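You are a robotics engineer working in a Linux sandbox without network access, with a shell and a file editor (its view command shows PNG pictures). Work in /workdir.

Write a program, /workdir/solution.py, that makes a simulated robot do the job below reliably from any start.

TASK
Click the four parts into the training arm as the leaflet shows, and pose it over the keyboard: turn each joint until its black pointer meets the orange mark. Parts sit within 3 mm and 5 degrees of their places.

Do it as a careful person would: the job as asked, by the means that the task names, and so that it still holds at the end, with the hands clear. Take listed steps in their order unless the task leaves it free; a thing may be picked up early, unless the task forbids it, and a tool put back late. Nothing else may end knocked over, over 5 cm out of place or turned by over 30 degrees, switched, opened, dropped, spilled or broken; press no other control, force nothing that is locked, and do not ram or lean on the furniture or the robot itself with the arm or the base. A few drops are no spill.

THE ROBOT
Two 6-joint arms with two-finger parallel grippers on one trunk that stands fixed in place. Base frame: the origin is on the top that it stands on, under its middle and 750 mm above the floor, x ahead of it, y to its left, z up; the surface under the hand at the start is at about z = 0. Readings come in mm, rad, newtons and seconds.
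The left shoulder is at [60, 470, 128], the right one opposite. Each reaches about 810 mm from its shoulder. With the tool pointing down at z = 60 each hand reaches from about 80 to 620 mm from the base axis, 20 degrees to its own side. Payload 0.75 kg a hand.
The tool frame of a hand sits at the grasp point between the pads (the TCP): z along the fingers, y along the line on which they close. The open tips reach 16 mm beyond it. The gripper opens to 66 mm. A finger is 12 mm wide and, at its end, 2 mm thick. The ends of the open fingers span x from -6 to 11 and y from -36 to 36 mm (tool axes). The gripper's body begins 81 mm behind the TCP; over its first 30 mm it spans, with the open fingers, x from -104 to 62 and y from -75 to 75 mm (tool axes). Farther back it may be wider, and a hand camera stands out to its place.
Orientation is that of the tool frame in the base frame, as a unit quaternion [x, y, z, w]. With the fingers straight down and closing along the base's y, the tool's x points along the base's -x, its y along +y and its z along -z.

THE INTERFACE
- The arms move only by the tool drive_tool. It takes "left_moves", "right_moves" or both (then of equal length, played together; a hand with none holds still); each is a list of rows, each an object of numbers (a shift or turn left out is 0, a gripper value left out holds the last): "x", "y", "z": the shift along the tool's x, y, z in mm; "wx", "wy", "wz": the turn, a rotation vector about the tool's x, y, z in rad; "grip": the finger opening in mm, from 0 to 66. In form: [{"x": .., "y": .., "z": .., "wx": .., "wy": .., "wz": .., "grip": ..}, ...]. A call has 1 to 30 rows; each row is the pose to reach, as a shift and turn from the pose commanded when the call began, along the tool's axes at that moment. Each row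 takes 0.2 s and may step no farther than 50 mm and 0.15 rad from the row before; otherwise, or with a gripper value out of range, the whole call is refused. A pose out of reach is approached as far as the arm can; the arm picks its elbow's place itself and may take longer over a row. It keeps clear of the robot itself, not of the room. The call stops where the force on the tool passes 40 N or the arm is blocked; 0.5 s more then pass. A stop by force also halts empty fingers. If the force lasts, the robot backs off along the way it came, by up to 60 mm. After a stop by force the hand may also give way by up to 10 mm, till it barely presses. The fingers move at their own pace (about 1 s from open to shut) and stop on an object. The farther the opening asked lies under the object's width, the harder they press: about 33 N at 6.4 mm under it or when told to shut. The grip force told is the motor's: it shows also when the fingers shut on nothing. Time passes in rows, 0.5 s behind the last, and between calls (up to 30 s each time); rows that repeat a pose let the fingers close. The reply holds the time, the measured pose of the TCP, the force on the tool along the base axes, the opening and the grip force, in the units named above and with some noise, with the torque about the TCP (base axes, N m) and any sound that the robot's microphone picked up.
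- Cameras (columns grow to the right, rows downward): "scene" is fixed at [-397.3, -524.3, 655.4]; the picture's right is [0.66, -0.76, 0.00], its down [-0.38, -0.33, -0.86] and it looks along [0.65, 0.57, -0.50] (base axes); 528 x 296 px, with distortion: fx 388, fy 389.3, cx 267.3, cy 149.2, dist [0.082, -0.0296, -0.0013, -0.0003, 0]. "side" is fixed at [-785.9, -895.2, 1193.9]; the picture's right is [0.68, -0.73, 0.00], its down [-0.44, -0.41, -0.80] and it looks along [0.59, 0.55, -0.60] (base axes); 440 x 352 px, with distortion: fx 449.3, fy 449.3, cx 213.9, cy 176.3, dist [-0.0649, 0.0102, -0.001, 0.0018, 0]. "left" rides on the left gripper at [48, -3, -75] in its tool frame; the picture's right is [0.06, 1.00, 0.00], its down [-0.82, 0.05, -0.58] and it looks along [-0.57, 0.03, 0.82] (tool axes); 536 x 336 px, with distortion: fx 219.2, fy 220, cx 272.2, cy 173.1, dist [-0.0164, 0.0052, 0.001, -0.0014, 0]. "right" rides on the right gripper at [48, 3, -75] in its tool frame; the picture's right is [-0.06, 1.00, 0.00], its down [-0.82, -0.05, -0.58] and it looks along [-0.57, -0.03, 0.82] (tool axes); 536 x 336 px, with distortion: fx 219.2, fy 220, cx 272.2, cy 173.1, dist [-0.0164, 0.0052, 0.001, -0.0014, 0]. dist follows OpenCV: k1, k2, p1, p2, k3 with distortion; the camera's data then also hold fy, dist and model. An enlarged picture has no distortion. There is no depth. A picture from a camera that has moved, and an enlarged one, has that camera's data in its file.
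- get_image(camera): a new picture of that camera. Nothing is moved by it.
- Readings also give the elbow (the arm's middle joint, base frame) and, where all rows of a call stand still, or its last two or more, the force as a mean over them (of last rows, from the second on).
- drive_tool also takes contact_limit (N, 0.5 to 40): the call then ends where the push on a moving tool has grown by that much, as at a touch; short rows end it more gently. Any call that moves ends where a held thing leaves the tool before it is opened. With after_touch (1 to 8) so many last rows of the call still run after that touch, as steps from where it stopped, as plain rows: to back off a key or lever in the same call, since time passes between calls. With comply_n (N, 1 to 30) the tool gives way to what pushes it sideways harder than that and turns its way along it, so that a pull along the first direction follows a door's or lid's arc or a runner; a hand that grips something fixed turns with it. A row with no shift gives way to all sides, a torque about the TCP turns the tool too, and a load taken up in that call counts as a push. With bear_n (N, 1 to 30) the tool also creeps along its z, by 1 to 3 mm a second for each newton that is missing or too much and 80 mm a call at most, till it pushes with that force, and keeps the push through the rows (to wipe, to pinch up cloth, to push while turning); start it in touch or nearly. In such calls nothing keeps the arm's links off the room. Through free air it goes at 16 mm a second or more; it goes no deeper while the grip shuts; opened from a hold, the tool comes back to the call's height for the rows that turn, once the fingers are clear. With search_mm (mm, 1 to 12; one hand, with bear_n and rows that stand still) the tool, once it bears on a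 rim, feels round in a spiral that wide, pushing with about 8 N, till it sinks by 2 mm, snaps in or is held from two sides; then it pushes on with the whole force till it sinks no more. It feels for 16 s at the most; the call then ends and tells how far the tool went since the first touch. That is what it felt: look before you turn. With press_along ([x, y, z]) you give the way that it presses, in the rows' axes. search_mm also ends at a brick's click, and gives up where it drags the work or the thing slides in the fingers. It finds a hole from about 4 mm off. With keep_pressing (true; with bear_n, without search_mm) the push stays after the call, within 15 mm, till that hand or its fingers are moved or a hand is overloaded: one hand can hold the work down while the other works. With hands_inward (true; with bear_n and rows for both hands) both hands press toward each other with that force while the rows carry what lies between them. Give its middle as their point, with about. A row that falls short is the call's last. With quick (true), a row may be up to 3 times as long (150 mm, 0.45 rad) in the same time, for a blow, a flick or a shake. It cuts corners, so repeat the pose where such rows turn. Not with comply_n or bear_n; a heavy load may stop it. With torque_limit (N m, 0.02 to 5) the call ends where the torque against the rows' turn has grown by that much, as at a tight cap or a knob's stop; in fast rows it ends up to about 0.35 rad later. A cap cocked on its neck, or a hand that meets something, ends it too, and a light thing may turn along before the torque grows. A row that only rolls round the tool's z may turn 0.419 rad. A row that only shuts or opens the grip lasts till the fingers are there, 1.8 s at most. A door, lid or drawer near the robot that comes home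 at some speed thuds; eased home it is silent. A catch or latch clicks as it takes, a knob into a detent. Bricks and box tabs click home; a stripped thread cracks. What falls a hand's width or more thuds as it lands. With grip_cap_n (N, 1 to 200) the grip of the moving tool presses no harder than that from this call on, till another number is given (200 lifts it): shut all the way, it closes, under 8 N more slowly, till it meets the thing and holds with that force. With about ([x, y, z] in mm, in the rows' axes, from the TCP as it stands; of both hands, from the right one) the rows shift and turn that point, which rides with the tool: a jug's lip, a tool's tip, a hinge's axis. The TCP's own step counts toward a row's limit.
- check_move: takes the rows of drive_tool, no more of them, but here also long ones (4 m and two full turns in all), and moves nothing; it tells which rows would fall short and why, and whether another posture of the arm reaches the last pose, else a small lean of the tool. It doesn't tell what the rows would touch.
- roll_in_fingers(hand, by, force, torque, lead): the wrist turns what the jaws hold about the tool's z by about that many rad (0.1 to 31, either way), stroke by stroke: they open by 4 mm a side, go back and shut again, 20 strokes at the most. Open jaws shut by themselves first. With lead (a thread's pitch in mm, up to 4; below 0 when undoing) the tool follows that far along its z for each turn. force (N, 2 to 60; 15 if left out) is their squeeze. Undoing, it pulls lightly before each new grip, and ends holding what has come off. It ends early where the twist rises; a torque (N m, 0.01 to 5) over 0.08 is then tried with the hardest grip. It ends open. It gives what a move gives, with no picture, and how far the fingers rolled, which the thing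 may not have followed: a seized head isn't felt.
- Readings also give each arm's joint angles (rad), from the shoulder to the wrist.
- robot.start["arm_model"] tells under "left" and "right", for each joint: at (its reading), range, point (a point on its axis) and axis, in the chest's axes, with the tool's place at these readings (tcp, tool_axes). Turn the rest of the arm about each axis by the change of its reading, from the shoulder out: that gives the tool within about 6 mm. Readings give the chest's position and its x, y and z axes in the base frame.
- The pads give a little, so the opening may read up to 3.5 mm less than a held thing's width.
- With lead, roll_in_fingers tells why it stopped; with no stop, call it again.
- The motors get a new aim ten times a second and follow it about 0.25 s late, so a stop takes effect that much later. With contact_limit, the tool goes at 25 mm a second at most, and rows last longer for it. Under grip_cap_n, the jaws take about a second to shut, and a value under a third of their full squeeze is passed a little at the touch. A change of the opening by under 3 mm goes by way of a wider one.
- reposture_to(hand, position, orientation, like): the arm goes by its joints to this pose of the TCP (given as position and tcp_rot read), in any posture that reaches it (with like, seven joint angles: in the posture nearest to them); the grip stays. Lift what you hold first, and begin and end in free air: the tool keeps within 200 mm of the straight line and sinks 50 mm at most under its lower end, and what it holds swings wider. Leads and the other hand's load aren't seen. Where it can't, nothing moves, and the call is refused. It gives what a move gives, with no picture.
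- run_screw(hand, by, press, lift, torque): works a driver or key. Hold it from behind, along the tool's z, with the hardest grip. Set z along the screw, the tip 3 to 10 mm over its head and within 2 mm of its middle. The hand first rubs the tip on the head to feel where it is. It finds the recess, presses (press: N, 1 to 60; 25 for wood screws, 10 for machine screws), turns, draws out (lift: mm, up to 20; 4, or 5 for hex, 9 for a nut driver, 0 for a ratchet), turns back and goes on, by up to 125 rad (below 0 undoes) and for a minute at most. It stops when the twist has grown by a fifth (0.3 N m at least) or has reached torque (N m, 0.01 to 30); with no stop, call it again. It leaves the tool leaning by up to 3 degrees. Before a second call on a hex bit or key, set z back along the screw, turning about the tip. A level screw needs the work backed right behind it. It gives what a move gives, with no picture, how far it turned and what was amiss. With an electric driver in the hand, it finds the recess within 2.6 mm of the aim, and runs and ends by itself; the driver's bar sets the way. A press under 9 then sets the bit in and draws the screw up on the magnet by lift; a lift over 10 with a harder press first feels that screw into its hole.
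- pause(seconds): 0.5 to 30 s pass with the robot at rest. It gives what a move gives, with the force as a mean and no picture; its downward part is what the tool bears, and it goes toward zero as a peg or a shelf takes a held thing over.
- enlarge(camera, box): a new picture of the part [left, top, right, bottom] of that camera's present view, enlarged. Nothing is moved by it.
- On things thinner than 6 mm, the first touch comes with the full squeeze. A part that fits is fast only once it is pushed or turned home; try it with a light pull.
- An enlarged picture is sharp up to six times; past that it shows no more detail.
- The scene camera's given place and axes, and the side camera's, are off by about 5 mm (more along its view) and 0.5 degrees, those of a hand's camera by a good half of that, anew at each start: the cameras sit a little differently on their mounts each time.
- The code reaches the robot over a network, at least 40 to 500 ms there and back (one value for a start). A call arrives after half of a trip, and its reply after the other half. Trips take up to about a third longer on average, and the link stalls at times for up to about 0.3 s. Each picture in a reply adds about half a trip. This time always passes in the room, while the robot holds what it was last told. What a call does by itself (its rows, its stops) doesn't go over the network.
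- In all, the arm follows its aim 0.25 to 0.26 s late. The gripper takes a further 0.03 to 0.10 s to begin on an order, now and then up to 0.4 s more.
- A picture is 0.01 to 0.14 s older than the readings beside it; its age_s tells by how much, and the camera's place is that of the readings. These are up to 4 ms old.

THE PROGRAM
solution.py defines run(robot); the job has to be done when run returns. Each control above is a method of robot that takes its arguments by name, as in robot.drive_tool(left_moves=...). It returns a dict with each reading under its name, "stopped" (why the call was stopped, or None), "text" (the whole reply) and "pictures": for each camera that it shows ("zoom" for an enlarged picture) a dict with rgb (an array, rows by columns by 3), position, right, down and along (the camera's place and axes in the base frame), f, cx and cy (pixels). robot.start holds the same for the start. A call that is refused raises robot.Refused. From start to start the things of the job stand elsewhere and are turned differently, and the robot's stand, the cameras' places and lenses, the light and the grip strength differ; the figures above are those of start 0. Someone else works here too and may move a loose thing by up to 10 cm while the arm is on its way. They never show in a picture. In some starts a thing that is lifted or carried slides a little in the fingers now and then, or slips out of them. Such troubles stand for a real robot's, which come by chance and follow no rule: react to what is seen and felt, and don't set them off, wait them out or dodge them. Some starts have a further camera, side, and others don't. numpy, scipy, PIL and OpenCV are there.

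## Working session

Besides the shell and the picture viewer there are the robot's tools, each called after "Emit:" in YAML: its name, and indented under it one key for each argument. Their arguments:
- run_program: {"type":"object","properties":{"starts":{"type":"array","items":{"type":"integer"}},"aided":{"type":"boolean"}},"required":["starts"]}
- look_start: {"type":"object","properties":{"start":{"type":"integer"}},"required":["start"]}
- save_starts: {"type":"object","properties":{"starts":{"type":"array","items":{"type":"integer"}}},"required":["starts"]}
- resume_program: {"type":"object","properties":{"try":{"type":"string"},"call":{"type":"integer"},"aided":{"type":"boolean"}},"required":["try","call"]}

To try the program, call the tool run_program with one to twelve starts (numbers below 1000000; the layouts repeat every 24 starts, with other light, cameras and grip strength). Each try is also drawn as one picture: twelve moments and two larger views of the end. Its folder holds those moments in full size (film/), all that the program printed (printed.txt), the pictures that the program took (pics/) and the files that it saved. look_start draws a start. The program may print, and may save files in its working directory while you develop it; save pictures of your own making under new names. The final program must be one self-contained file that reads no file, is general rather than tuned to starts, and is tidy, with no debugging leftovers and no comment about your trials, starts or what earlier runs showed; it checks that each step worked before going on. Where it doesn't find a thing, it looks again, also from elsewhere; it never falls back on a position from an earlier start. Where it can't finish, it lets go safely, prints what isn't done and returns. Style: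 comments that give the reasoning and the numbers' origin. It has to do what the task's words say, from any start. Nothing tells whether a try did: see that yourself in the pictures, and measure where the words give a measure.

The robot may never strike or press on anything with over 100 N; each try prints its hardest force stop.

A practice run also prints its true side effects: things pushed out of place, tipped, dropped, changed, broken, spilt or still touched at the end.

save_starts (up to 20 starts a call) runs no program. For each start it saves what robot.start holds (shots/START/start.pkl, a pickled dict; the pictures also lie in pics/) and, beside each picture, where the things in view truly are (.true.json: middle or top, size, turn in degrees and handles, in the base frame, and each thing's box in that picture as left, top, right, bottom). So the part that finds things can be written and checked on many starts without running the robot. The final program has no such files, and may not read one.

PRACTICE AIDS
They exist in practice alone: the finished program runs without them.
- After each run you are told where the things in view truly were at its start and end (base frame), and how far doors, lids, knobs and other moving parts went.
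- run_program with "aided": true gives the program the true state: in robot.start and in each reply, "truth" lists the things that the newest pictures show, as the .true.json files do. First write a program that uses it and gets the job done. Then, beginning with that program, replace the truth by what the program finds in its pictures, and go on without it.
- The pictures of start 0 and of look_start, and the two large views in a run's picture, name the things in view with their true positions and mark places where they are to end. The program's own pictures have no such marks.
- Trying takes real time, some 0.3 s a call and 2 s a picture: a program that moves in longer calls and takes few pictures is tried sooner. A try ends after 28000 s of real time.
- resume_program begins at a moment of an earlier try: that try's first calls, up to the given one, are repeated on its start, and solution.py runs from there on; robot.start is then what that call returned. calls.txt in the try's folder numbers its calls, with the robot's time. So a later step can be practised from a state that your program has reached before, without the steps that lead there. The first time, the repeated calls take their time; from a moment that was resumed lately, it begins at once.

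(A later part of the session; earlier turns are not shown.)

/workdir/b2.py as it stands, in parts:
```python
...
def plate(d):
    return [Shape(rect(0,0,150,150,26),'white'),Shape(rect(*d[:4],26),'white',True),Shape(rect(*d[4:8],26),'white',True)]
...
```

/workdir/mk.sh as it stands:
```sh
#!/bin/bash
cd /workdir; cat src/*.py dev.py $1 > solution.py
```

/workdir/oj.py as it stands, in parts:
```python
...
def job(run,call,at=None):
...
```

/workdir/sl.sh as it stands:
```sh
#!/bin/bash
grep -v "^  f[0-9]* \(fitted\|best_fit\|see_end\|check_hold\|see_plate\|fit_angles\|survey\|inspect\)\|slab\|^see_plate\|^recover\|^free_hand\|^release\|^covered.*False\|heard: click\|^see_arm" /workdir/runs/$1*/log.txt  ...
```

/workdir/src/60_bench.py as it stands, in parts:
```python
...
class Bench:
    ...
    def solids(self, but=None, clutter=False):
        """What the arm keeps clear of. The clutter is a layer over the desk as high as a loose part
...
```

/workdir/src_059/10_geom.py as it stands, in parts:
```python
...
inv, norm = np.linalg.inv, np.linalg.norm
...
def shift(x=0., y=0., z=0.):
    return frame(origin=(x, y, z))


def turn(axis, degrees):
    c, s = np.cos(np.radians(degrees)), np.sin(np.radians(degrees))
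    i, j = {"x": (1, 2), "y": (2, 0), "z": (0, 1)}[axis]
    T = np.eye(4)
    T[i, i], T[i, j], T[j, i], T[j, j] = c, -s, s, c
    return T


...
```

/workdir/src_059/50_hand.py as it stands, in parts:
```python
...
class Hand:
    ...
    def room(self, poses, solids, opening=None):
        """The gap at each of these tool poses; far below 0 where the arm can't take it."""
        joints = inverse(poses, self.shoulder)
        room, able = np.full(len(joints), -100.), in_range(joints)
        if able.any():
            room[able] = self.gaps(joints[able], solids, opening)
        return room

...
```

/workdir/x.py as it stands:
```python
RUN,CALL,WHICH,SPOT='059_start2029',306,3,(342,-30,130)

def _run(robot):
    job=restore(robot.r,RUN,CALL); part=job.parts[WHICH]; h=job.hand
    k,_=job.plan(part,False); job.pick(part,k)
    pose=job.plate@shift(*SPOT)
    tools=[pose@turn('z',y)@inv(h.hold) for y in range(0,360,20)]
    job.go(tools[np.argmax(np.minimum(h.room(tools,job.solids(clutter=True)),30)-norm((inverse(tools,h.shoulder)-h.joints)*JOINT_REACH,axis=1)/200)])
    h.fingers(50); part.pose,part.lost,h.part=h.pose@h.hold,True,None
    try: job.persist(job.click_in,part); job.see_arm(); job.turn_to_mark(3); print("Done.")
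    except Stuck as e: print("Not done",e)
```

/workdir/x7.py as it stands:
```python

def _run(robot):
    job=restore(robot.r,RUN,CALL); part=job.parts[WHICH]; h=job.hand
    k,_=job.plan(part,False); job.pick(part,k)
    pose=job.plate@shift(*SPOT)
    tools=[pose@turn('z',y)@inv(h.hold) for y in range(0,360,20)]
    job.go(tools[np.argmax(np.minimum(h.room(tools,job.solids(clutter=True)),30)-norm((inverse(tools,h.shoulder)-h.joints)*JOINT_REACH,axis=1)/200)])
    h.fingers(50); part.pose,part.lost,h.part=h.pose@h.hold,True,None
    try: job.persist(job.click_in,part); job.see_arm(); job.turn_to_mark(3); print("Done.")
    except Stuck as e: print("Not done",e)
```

Emit:
resume_program:
  try: "059_start2029"
  call: 306
  aided: true

```text
start 2029: the program crashed; ended at 707 s after 17 calls; force stops 0; side effects: arm stylus is still touched; picture: runs/063_start2029/film.png
truly, at the start (base frame, mm): battery pack middle [169.0, 52.0, 25.0], turned -3.0 degrees; radio receiver middle [286.0, 125.0, 25.0], turned -32.0 degrees; signal lamp middle [352.0, 142.0, 16.0], turned 17.0 degrees; stylus middle [351.0, 42.0, 63.0], turned -3.0 degrees; usb stick middle [372.0, -192.0, 154.0], turned -177.0 degrees; left mouse button middle [322.0, -44.0, 23.0], slid to -0.0 (shut 0.0, open 1.0); training arm shoulder middle [192.0, 210.0, 196.0], turned to 0.0 degrees (shut -30.0, open 75.0); scroll wheel middle [325.0, -59.0, 22.0], turned to -0.0 degrees (shut 0.0, open 360.0); right mouse button middle [318.0, -73.0, 23.0], slid to -0.0 (shut 0.0, open 1.0); training arm elbow middle [192.0, 274.0, 166.0], turned to 45.0 degrees (shut -75.0, open 45.0); disc tray middle [451.0, -214.0, 262.0], slid to 0.0 (shut 0.0, open 130.0); mouse middle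 [295.0, -55.0, 18.0], turned -98.0 degrees; training arm wrist middle [192.0, 348.0, 145.0], turned to -45.0 degrees (shut -75.0, open 75.0); keypad point key middle [469.0, 21.0, 20.0], slid to -0.0 (shut 0.0, open 4.0); keypad enter key middle [479.0, 2.0, 21.0], slid to -0.0 (shut 0.0, open 4.0); keypad zero key middle [468.0, 49.0, 20.0], slid to -0.0 (shut 0.0, open 4.0)
truly, at the end (base frame, mm): battery pack middle [120.0, 246.0, 33.0], turned -91.0 degrees; radio receiver middle [120.0, 168.0, 39.0], turned -90.0 degrees; signal lamp middle [465.0, 283.0, 148.0], turned -75.0 degrees; stylus middle [349.0, 44.0, 135.0], turned -7.0 degrees; left mouse button middle [322.0, -44.0, 23.0], slid to -0.0 (shut 0.0, open 1.0); arm kit rack middle [249.0, 52.0, 40.0], turned -5.0 degrees; right mouse button middle [318.0, -73.0, 23.0], slid to -0.0 (shut 0.0, open 1.0); keypad zero key middle [468.0, 49.0, 20.0], slid to -0.0 (shut 0.0, open 4.0); keypad point key middle [469.0, 21.0, 20.0], slid to -0.0 (shut 0.0, open 4.0); right arrow key middle [467.0, 83.0, 20.0], slid to -0.0 (shut 0.0, open 4.0); mouse middle [295.0, -55.0, 18.0], turned -98.0 degrees; down arrow key middle [467.0, 102.0, 20.0], slid to -0.0 (shut 0.0, open 4.0); keypad enter key middle [479.0, 2.0, 21.0], slid to -0.0 (shut 0.0, open 4.0); keypad two key middle [488.0, 40.0, 22.0], slid to -0.0 (shut 0.0, open 4.0); keypad one key middle [487.0, 59.0, 22.0], slid to -0.0 (shut 0.0, open 4.0); keypad three key middle [488.0, 21.0, 22.0], slid to -0.0 (shut 0.0, open 4.0)
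truly, parts that move: left mouse button slides from 0 (shut) to 1 (open) mm: -0 at the start, -0 to -0 on the way, -0 at the end; training arm shoulder turns from -30 (shut) to 75 (open) degrees: 0 at the start, 0 to 60.1 on the way, 60.1 at the end; scroll wheel turns from 0 (shut) to 360 (open) degrees: -0 at the start, -0 to -0 on the way, -0 at the end; right mouse button slides from 0 (shut) to 1 (open) mm: -0 at the start, -0 to -0 on the way, -0 at the end; training arm elbow turns from -75 (shut) to 45 (open) degrees: 45 at the start, -44.4 to 45 on the way, -44.4 at the end; disc tray slides from 0 (shut) to 130 (open) mm: 0 at the start, 0 to 0 on the way, 0 at the end; training arm wrist turns from -75 (shut) to 75 (open) degrees: -45 at the start, -45 to -15.5 on the way, -15.5 at the end; keypad point key slides from 0 (shut) to 4 (open) mm: -0 at the start, -0 to -0 on the way, -0 at the end
Traceback (most recent call last):
  File "solution.py", line 1850, in run
    try: _run(Spy(robot))
         ~~~~^^^^^^^^^^^^
  File "solution.py", line 1882, in _run
    job.go(tools[np.argmax(np.minimum(h.room(tools,job.solids(clutter=True)),30)-norm((inverse(tools,h.shoulder)-h.joints)*JOINT_REACH,axis=1)/200)])
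    ~~~~~~^^^^^^^^^^^^^^^^^^^^^^^^^^^^^^^^^^^^^^^^^^^^^^^^^^^^^^^^^^^^^^^^^^^^^^^^^^^^^^^^^^^^^^^^^^^^^^^^^^^^^^^^^^^^^^^^^^^^^^^^^^^^^^^^^^^^^^^^^^^
  File "solution.py", line 913, in go
    raise Stuck("there is no free way for the hand")
<run_path>.Stuck: there is no free way for the hand
```

```bash
cd /workdir && ./sl.sh 063 200 50
```

```text
plan(stylus, False) c308-308 t680 -> (1513, None)
  f001 pick 1.00 [-1.06, 0.43, -0.02, -0.02, 0.02, -0.01] [1]
check_hold() c322-323 t707 -> None [ 1.9 -0.2 78.4] y149.5 t179.6
pick(stylus, 1513) c308-323 t707 -> True
real 24 s pack [120.0, 246.0, 33.0][-91.0, 1] receiver [120.0, 168.0, 39.0][-90.0, 0] lamp [465.0, 283.0, 148.0][-75.0, 0] stylus [349.0, 44.0, 135.0][-7.0, 2] elbow [-44.4] wrist [-15.5] shoulder [60
```

```bash
cd /workdir && (echo "RUN,CALL,WHICH,SPOT='059_start2029',306,3,(335,-20,75)"; sed "s/pose=job.plate@shift(\*SPOT)/pose=job.plate@shift(*SPOT)@turn('x',-30)@turn('y',-10)/" x7.py) > x.py; ./mk.sh x.py; python3 - <<'E'
import sys; sys.path.insert(0,'/workdir')
from oj import *
b=job('059_start2029',306); p=b.parts[3]; h=b.hand; h.part=p; h.hold=inv(p.grasps[1513]); h.opening=13.5
pose=b.plate@shift(335,-20,75)@turn('x',-30)@turn('y',-10)
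print(np.round(h.room([pose@turn('z',y)@inv(h.hold) for y in range(0,360,20)],b.solids(clutter=True))))
E
```

```text
[  -7.  -17.  -17.   -7.   -3.    1.    6.   12.    8.    1. -100.   -3.   -4.   -3.    1.    6.   10.    8.]
```

```bash
cd /workdir && python3 - <<'E'
import sys; sys.path.insert(0,'/workdir')
from oj import *
b=job('059_start2029',306); p=b.parts[3]; h=b.hand; h.part=p; h.hold=inv(p.grasps[1513]); h.opening=13.5
for spot,rx,ry in (((335,-20,75),-30,-25),((335,-20,75),0,-35),((345,-40,70),-20,-35)):
  pose=b.plate@shift(*spot)@turn('x',rx)@turn('y',ry)
  print(np.round(h.room([pose@turn('z',y)@inv(h.hold) for y in range(0,360,20)],b.solids(clutter=True))))
E
(echo "RUN,CALL,WHICH,SPOT='059_start2029',306,3,(345,-40,70)"; sed "s/pose=job.plate@shift(\*SPOT)/pose=job.plate@shift(*SPOT)@turn('x',-20)@turn('y',-35)/" x7.py) > x.py; ./mk.sh x.py
```

```text
[  -7.   -5.   -7.   -6.   -6.   -6.   -5.    0.   -5.   -7. -100.   -7.   -6.   -6.   -6.   -5.    0.   -5.]
[  14.   20.   27.   18.    5.    2.   10. -100.    8.  -13.  -16.   12.   15.    3.    3.   14.   31.   20.]
[  -2.    8.   -1.   -7.  -15.  -15.   -6.   12. -100.  -25.  -33.   -9.  -10.  -15.  -12.   -2.   -1.   -4.]
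```

Emit:
resume_program:
  try: "059_start2029"
  call: 306
  aided: true

```text
start 2029: the program ran to its end; ended at 1846 s after 530 calls; force stops 0; side effects: arm stylus is still touched; picture: runs/064_start2029/film.png
truly, at the start (base frame, mm): battery pack middle [169.0, 52.0, 25.0], turned -3.0 degrees; radio receiver middle [286.0, 125.0, 25.0], turned -32.0 degrees; signal lamp middle [352.0, 142.0, 16.0], turned 17.0 degrees; stylus middle [351.0, 42.0, 63.0], turned -3.0 degrees; usb stick middle [372.0, -192.0, 154.0], turned -177.0 degrees; left mouse button middle [322.0, -44.0, 23.0], slid to -0.0 (shut 0.0, open 1.0); training arm shoulder middle [192.0, 210.0, 196.0], turned to 0.0 degrees (shut -30.0, open 75.0); scroll wheel middle [325.0, -59.0, 22.0], turned to -0.0 degrees (shut 0.0, open 360.0); right mouse button middle [318.0, -73.0, 23.0], slid to -0.0 (shut 0.0, open 1.0); training arm elbow middle [192.0, 274.0, 166.0], turned to 45.0 degrees (shut -75.0, open 45.0); disc tray middle [451.0, -214.0, 262.0], slid to 0.0 (shut 0.0, open 130.0); mouse middle [295.0, -55.0, 18.0], turned -98.0 degrees; training arm wrist middle [192.0, 348.0, 145.0], turned to -45.0 degrees (shut -75.0, open 75.0); keypad point key middle [469.0, 21.0, 20.0], slid to -0.0 (shut 0.0, open 4.0); keypad enter key middle [479.0, 2.0, 21.0], slid to -0.0 (shut 0.0, open 4.0); keypad zero key middle [468.0, 49.0, 20.0], slid to -0.0 (shut 0.0, open 4.0)
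truly, at the end (base frame, mm): battery pack middle [120.0, 246.0, 33.0], turned -91.0 degrees; radio receiver middle [120.0, 168.0, 39.0], turned -90.0 degrees; signal lamp middle [462.0, 283.0, 143.0], turned -75.0 degrees; stylus middle [229.0, 384.0, 109.0], turned -71.0 degrees; fan lead middle [328.0, 488.0, 19.0]; fan lead middle [285.0, 512.0, 20.0]; training arm shoulder middle [275.0, 233.0, 143.0], turned to 63.7 degrees (shut -30.0, open 75.0); training arm elbow middle [387.0, 263.0, 128.0], turned to -44.3 degrees (shut -75.0, open 45.0); training arm turret middle [192.0, 210.0, 68.0], turned to 15.2 degrees (shut -45.0, open 135.0); left system key middle [460.0, 380.0, 20.0], slid to -0.0 (shut 0.0, open 4.0); left alt key middle [461.0, 356.0, 20.0], slid to -0.0 (shut 0.0, open 4.0); cooling fan middle [322.0, 608.0, 63.0], turned -91.0 degrees; top fan rotor middle [322.0, 608.0, 61.0], turned to -0.0 degrees (shut 0.0, open 360.0); training arm wrist middle [464.0, 284.0, 127.0], turned to -29.6 degrees (shut -75.0, open 75.0); cooling fan middle [322.0, 604.0, 38.0], turned -1.0 degrees; left shift key middle [479.0, 400.0, 22.0], slid to -0.0 (shut 0.0, open 4.0)
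truly, parts that move: left mouse button slides from 0 (shut) to 1 (open) mm: -0 at the start, -0 to -0 on the way, -0 at the end; training arm shoulder turns from -30 (shut) to 75 (open) degrees: 0 at the start, 0 to 75 on the way, 63.7 at the end; scroll wheel turns from 0 (shut) to 360 (open) degrees: -0 at the start, -0 to -0 on the way, -0 at the end; right mouse button slides from 0 (shut) to 1 (open) mm: -0 at the start, -0 to -0 on the way, -0 at the end; training arm elbow turns from -75 (shut) to 45 (open) degrees: 45 at the start, -45.3 to 45 on the way, -44.3 at the end; disc tray slides from 0 (shut) to 130 (open) mm: 0 at the start, 0 to 0 on the way, 0 at the end; training arm wrist turns from -75 (shut) to 75 (open) degrees: -45 at the start, -45 to -14.6 on the way, -29.6 at the end; keypad point key slides from 0 (shut) to 4 (open) mm: -0 at the start, -0 to -0 on the way, -0 at the end
```

```bash
cd /workdir && ./sl.sh 064 200 60
```

```text
plan(stylus, False) c308-308 t680 -> (1513, None)
  f001 pick 1.00 [-1.12, 0.46, -0.02, -0.01, 0.02, 0.03] [1]
check_hold() c322-323 t708 -> None [ 3.1  0.3 79.7] y149.4 t179.3
pick(stylus, 1513) c308-323 t708 -> True
identify(stylus, [476.5 201.8 119. ]) c326-331 t728 -> False [518.9 182.1  71.3] y145.2 t39.9 | stylus [390.0, 130.0, 6.0][47.0, 86]
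survey() c331-352 t779 -> None [256.4  58.4   0. ] y-3.4 t0.0
likely_places(stylus) c352-352 t779 -> ([366. 156.  20.], [321. 138.  95.]) 
identify(stylus, [366. 156.  20.]) c352-359 t808 -> True [428.2 109.6   2.7] y137.5 t85.8 | stylus [390.0, 130.0, 6.0][47.0, 86]
plan(stylus, False) c359-359 t808 -> (39, [182.1 374.4   3.2] y17.5 t85.8)
  f032 pick 0.99 [-0.03, 0.3, -0.04, 0.03, 0.05, -0.1] [16]
check_hold() c370-371 t839 -> None [-67.2   0.3  16.7] y1.1 t94.9
pick(stylus, 39) c359-371 t839 -> True
check_hold() c373-374 t847 -> None [-67.1   0.5  16.7] y3.1 t94.9
   foot stylus [-279.59, 157.17, -79.54]
put([182.1 374.4   3.2] y17.5 t85.8) c371-379 t858 -> None
identify(stylus, [251.  395.9   8.9]) c379-389 t890 -> True [181.3 374.4   4.7] y16.9 t87.1 | stylus [222.0, 382.0, 6.0][-73.0, 86]
plan(stylus, False) c389-389 t890 -> (1787, None)
  f061 pick 0.87 [0.3, 0.22, -0.1, 0.01, -0.04, 0.13] [22]
check_hold() c401-402 t921 -> None [-44.1  -0.1  75.3] y-0.1 t144.8
pick(stylus, 1787) c389-402 t921 -> True
check_hold() c407-408 t930 -> None [-44.4  -0.   76.1] y-0.1 t144.8
   ~~ c435 lower [-0.5, 0.4, 0.1] [-0.4, 0.2, 0.1] F[2, -2, 1] [0.3, -0.3, 1.1] F[3, -2, 1] [0.3, -0.4, 1.1] F[3, -3, 0] [0.4, -0.5, 1.1] F[2, -2, 0] [0.4, -0.5, 1.0] F[-1, 0, -1] [0.5, -0.8, 0.9] F[-
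   ~~ c455 lower [0.3, -0.1, -23.2] [-0.9, -0.5, -3.1] F[2, 0, 2] [-1.1, -0.8, 0.5] F[4, 1, 3] [-0.9, -1.3, 1.1] F[4, 0, 1] [-0.9, -2.3, 1.8] F[4, 1, 1] [-0.5, -2.7, 1.9] F[5, 1, 2] [-0.5, -3.3, 2.1] 
drop_in(stylus, [0. 0. 0.] y0.0 t0.0) c402-456 t996 STUCK the end piece can't be made out
check_hold() c458-459 t1000 -> None [-38.   -0.2  81.1] y-0.1 t150.3
check_hold() c461-462 t1011 -> None [-38.2  -0.4  81.1] y-0.1 t150.3
put([181.6 374.5   4.5] y16.9 t87.1) c459-462 t1011 STUCK the stylus has shifted too far in the fingers
set_down() c459-462 t1011 STUCK the stylus has shifted too far in the fingers
check_hold() c464-465 t1015 -> None [-38.2  -0.3  81.2] y-0.1 t150.3
check_hold() c466-467 t1019 -> None [-38.2  -0.4  81.2] y-0.1 t150.3
put([181.6 374.5   4.5] y16.9 t87.1) c465-467 t1019 STUCK the stylus has shifted too far in the fingers
set_down() c465-467 t1019 STUCK the stylus has shifted too far in the fingers
check_hold() c469-470 t1023 -> None [-38.2  -0.4  81.2] y-0.1 t150.3
check_hold() c471-472 t1026 -> None [-38.3  -0.4  81.2] y-0.1 t150.3
put([181.6 374.5   4.5] y16.9 t87.1) c470-472 t1026 STUCK the stylus has shifted too far in the fingers
set_down() c470-472 t1026 STUCK the stylus has shifted too far in the fingers
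check_hold() c474-475 t1030 -> None [-38.2  -0.5  81.2] y-0.1 t150.3
check_hold() c476-477 t1033 -> None [-38.3  -0.6  81.2] y-0.1 t150.3
   foot stylus [-282.39, 155.89, -65.13]
put([181.6 374.5   4.5] y16.9 t87.1) c475-484 t1048 -> None
set_down() c475-484 t1048 -> None
identify(stylus, [251.2 395.7   8.1]) c494-503 t1114 -> False [181.5 374.4   4.6] y22.4 t87.3 | stylus [224.0, 382.0, 6.0][-73.0, 86]
survey() c503-525 t1176 -> None [256.2  58.6  -0.1] y-3.4 t0.0
likely_places(stylus) c525-525 t1176 -> ([258. 390.  20.], [321. 426.  95.], [234. 351.  95.], [273. 342.  95.]) 
identify(stylus, [258. 390.  20.]) c525-535 t1224 -> False [181.5 374.4   4.6] y22.4 t87.3 | stylus [224.0, 382.0, 6.0][-73.0, 86]
identify(stylus, [321. 426.  95.]) c535-540 t1235 -> False [181.5 374.4   4.6] y22.4 t87.3 | stylus [224.0, 382.0, 6.0][-73.0, 86]
identify(stylus, [234. 351.  95.]) c540-545 t1249 -> False [181.5 374.4   4.6] y22.4 t87.3 | stylus [224.0, 382.0, 6.0][-73.0, 86]
identify(stylus, [273. 342.  95.]) c545-550 t1262 -> False [181.5 374.4   4.6] y22.4 t87.3 | stylus [224.0, 382.0, 6.0][-73.0, 86]
survey() c550-569 t1306 -> None [256.2  58.1  -0. ] y176.7 t0.0
likely_places(stylus) c569-569 t1306 -> ([255. 384.  20.], [234. 309.  95.], [303. 402.  95.], [183. 378.  95.]) 
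identify(stylus, [255. 384.  20.]) c569-578 t1340 -> True [183.4 374.8   4.8] y17.3 t87.0 | stylus [224.0, 382.0, 6.0][-73.0, 86]
plan(stylus, False) c578-578 t1340 -> (1787, None)
  f284 pick 0.92 [0.56, 0.13, -0.15, 0.01, -0.06, 0.13] [77]
check_hold() c587-588 t1368 -> None [-41.3  -0.4  75.4] y0.2 t145.3
pick(stylus, 1787) c578-588 t1368 -> True
check_hold() c593-594 t1378 -> None [-41.9  -1.2  75.4] y0.2 t145.3
   ~~ c612 lower [0.1, -0.3, -2.3] [0.3, 0.5, -1.7] F[1, 0, 1] [0.2, 0.4, 0.2] F[0, 0, 1] [0.4, 0.3, 0.5] F[1, -1, 2] [0.3, 0.4, 0.6] F[0, 1, 1] [0.4, 0.4, 1.0] F[1, -1, 1] [0.3, 0.7, 1.1] F[1, 0, 0] 
   ~~ c627 lower [1.2, -0.1, -27.4] [-1.5, -0.7, -1.2] F[0, -1, 2] [0.2, -1.6, 1.6] F[2, -1, 2] [0.2, -1.7, 1.8] F[0, 0, 1] [1.1, -1.8, 4.0] F[-2, 2, 0] [1.0, -1.7, 4.7] F[-2, 2, -2] [-0.9, 0.6, 2.0] 
drop_in(stylus, [0. 0. 0.] y0.0 t0.0) c588-632 t1432 STUCK the end piece can't be made out
check_hold() c634-635 t1438 -> None [-36.   -1.4  84.9] y0.2 t151.4
```

```bash
cd /workdir && R=runs/064_start2029; grep -n "" $R/log.txt | sed -n '/pick(stylus, 1787) c389/,/free_hand/p' | cut -c1-520 | head -40; echo ......; ./sl.sh 064 160 200 | sed -n '61,200p' | grep -v check_hold | uniq -w 20 | tail -n 32
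```

```text
88:pick(stylus, 1787) c389-402 t921 -> True hand [258.7 400.8  78. ] y16.9 t127.5 g13.8
89:  f067 see_end 0.91 [-0.42, 0.31, -0.55, 0.0, -1.4, -0.03] [24, 25]
90:  f068 check_hold 0.70 [0.02, 0.09, 0.14, -0.1, 0.03, -0.07] [26]
91:  f069 best_fit 0.76 [0.22, 0.01, -0.71, -0.02, 0.01, -0.01] [26]
92:  f070 best_fit 0.80 [0.25, 0.03, 2.12, -0.02, 0.01, -0.01] [26]
93:  f071 best_fit 0.80 [0.29, 0.03, 4.97, -0.03, -0.0, -0.0] [26]
94:  f072 best_fit 0.51 [0.25, 0.01, 5.93, -0.02, -0.04, -0.0] [26]
95:check_hold() c407-408 t930 -> None [-44.4  -0.   76.1] y-0.1 t144.8
96:  f073 see_end 0.95 [-0.18, -0.01, -0.74, 0.0, -0.12, -0.02] [27]
97:  f074 see_end 0.95 [-0.07, 0.23, -0.14, -0.0, -0.05, -0.04] [28]
98:   ~~ c435 lower [-0.5, 0.4, 0.1] [-0.4, 0.2, 0.1] F[2, -2, 1] [0.3, -0.3, 1.1] F[3, -2, 1] [0.3, -0.4, 1.1] F[3, -3, 0] [0.4, -0.5, 1.1] F[2, -2, 0] [0.4, -0.5, 1.0] F[-1, 0, -1] [0.5, -0.8, 0.9] F[-1, 0, 0] [0.4, -0.8, 0.7] F[-1, 0, -2] [0.8, -1.1, 0.5] F[-1, 1, -1] [-0.4, -0.8, -1.8] F[-3, 2, -2] [-1.2, -0.3, -1.9] F[-1, 2, 0] [-2.3, 0.3, -2.0] F[1, 0, 1] [-0.7, -0.1, 3.1] F[2, 0, 0] q [-0.58, 0.04, 1.65, 0.53, 1.05, 2.11]
99:  f075 see_end 0.96 [0.01, -0.23, -0.39, 0.01, 0.01, 0.2] [29]
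100:  f076 see_end 0.97 [-0.2, 0.14, 0.14, -0.01, -0.12, -0.07] [30]
101:  f077 see_end 0.92 [-0.1, -0.41, 0.31, 0.0, -0.07, -0.05] [31]
102:  f078 see_end 1.00 [0.13, 0.37, -3.15, -0.0, 0.07, 0.05] [32]
103:   ~~ c455 lower [0.3, -0.1, -23.2] [-0.9, -0.5, -3.1] F[2, 0, 2] [-1.1, -0.8, 0.5] F[4, 1, 3] [-0.9, -1.3, 1.1] F[4, 0, 1] [-0.9, -2.3, 1.8] F[4, 1, 1] [-0.5, -2.7, 1.9] F[5, 1, 2] [-0.5, -3.3, 2.1] F[4, 2, 1] [-0.3, -3.1, 3.5] F[4, 4, 1] [-0.3, -2.8, 3.2] F[4, 4, -1] [-0.3, -2.2, 2.4] F[6, 4, -1] [-0.8, 0.5, 1.9] F[5, 4, 0] q [-0.59, 0.08, 1.8, 0.63, 0.91, 1.94]
104:  f079 see_end 0.18 [0.0, 0.9, -1.03, -0.01, -0.0, -0.01] [33]
105:drop_in(stylus, [0. 0. 0.] y0.0 t0.0) c402-456 t996 STUCK the end piece can't be made out
106:  f080 check_hold 0.57 [-0.02, -0.04, 0.11, 0.24, 0.01, 0.15] [34]
107:  f081 best_fit 0.61 [0.14, 0.06, -0.57, 0.01, 0.0, 0.01] [34]
108:  f082 best_fit 0.64 [0.17, 0.08, 2.27, 0.01, -0.01, 0.01] [34]
109:  f083 best_fit 0.62 [0.2, 0.08, 5.14, 0.01, -0.02, 0.01] [34]
110:  f084 best_fit 0.53 [0.23, 0.09, 7.98, 0.01, -0.03, 0.01] [34]
111:  f085 best_fit 0.97 [-0.09, -0.02, 1.04, 0.07, 5.48, 0.06] [34]
112:  f086 best_fit 0.97 [-0.0, 0.0, -0.0, -0.0, 0.0, -0.0] [34]
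113:check_hold() c458-459 t1000 -> None [-38.   -0.2  81.1] y-0.1 t150.3
114:  f087 check_hold 0.82 [-0.17, -0.04, 0.05, 0.1, -0.01, 0.07] [35]
115:  f088 best_fit 0.82 [-0.04, 0.02, 0.13, -0.0, 0.01, -0.02] [35]
116:  f089 best_fit 0.66 [-0.02, 0.0, 3.08, 0.0, -0.02, 0.0] [35]
117:  f090 best_fit 0.10 [-0.02, 0.04, 0.98, 0.0, 0.01, -0.03] [35]
118:  f091 best_fit 0.09 [-0.0, 0.0, 3.01, 0.0, 0.0, -0.01] [35]
119:  f092 best_fit 0.80 [-0.31, -0.03, 0.32, -0.04, -0.17, -0.02] [35]
120:  f093 best_fit 0.77 [0.01, -0.0, 0.0, -0.0, 0.0, 0.0] [35]
121:check_hold() c461-462 t1011 -> None [-38.2  -0.4  81.1] y-0.1 t150.3
122:put([181.6 374.5   4.5] y16.9 t87.1) c459-462 t1011 STUCK the stylus has shifted too far in the fingers
123:set_down() c459-462 t1011 STUCK the stylus has shifted too far in the fingers
124:  f094 check_hold 0.95 [-0.03, 0.04, 0.08, -0.02, 0.0, 0.0] [36]
125:  f095 best_fit 0.93 [-0.02, -0.04, -0.02, 0.0, -0.01, 0.01] [36]
126:  f096 best_fit 0.93 [-0.02, -0.04, 2.98, -0.0, -0.01, 0.01] [36]
127:  f097 best_fit 0.17 [0.01, -0.03, 1.15, -0.0, -0.0, -0.03] [36]
......
   foot stylus [-279.6, 156.82, -57.07]
put([184.  374.8   4.6] y17.3 t86.9) c635-644 t1461 -> None
set_down() c635-644 t1461 -> None
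rough_angles((., .)) c655-655 t1486 -> (15.00, 75.00, -52.50, 7.50) 
identify(stylus, [254.2 396.8   8.1]) c655-665 t1517 -> True [186.1 373.7   4.4] y18.5 t86.6 | stylus [226.0, 382.0, 6.0][-72.0, 86]
swing(.., [ 15.   60.  -45.    5.7]) c665-685 t1556 -> None
swing(.., [ 15.  60. -45.  -3.]) c685-704 t1586 -> None
swing(.., [ 15.   60.  -45.  -14.9]) c704-726 t1619 -> None
plan(stylus, False) c726-726 t1619 -> (1787, None)
  f363 pick 0.93 [0.44, 0.16, -0.11, 0.01, -0.05, -0.06] [104]
   ** t1648.1 row 10 (left hand): the held thing left the tool; the commanded pose is now the measured one
pick(stylus, 1787) c726-735 t1648 STUCK the left arm was stopped: stopped in row 10 (left hand): the held thing left the tool; the commanded pose is now the mea
identify(stylus, [252.2 397.8  52.1]) c747-757 t1706 -> True [184.4 375.3   4.6] y19.0 t86.7 | stylus [224.0, 384.0, 6.0][-72.0, 86]
plan(stylus, False) c757-757 t1706 -> (1787, None)
  f384 pick 0.89 [0.33, -0.12, -0.11, 0.0, -0.04, 0.08] [112]
pick(stylus, 1787) c757-767 t1735 -> True
   ~~ c814 lower [0.9, 0.6, -20.8] [-0.7, -0.5, -6.3] F[2, 1, 4] [-1.6, -1.2, -0.3] F[3, 0, 2] [-1.3, -2.0, 0.4] F[4, 1, 2] [-0.6, -2.6, 0.7] F[4, 0, 2] [-0.6, 
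drop_in(stylus, [0. 0. 0.] y0.0 t0.0) c767-815 t1805 STUCK the end piece can't be made out
   !! c817 short 21 mm 2.2 deg; q0 [-0.59, 0.08, 1.81, 0.63, 0.9, 1.93] goal [-0.59, 0.03, 1.61, 0.55, 1.11, 2.09] now [-0.62, 0.05, 1.62, 0.53, 1.11, 2.09] 
put([184.7 375.    4.5] y18.9 t86.7) c818-821 t1822 STUCK the stylus has shifted too far in the fingers
set_down() c818-821 t1822 STUCK the stylus has shifted too far in the fingers
put([184.7 375.    4.5] y18.9 t86.7) c824-826 t1830 STUCK the stylus has shifted too far in the fingers
set_down() c824-826 t1830 STUCK the stylus has shifted too far in the fingers
put([184.7 375.    4.5] y18.9 t86.7) c829-831 t1837 STUCK the stylus has shifted too far in the fingers
set_down() c829-831 t1837 STUCK the stylus has shifted too far in the fingers
put([184.7 375.    4.5] y18.9 t86.7) c834-836 t1846 STUCK the stylus has shifted too far in the fingers
set_down() c834-836 t1846 STUCK the stylus has shifted too far in the fingers
persist(., stylus) c326-836 t1846 STUCK the stylus can't be set down
Not done the stylus can't be set down
real 1160 s pack [120.0, 246.0, 33.0][-91.0, 1] receiver [120.0, 168.0, 39.0][-90.0, 0] lamp [462.0, 283.0, 143.0][-75.0, 10] stylus [229.0, 384.0, 109.0][-71.0
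```

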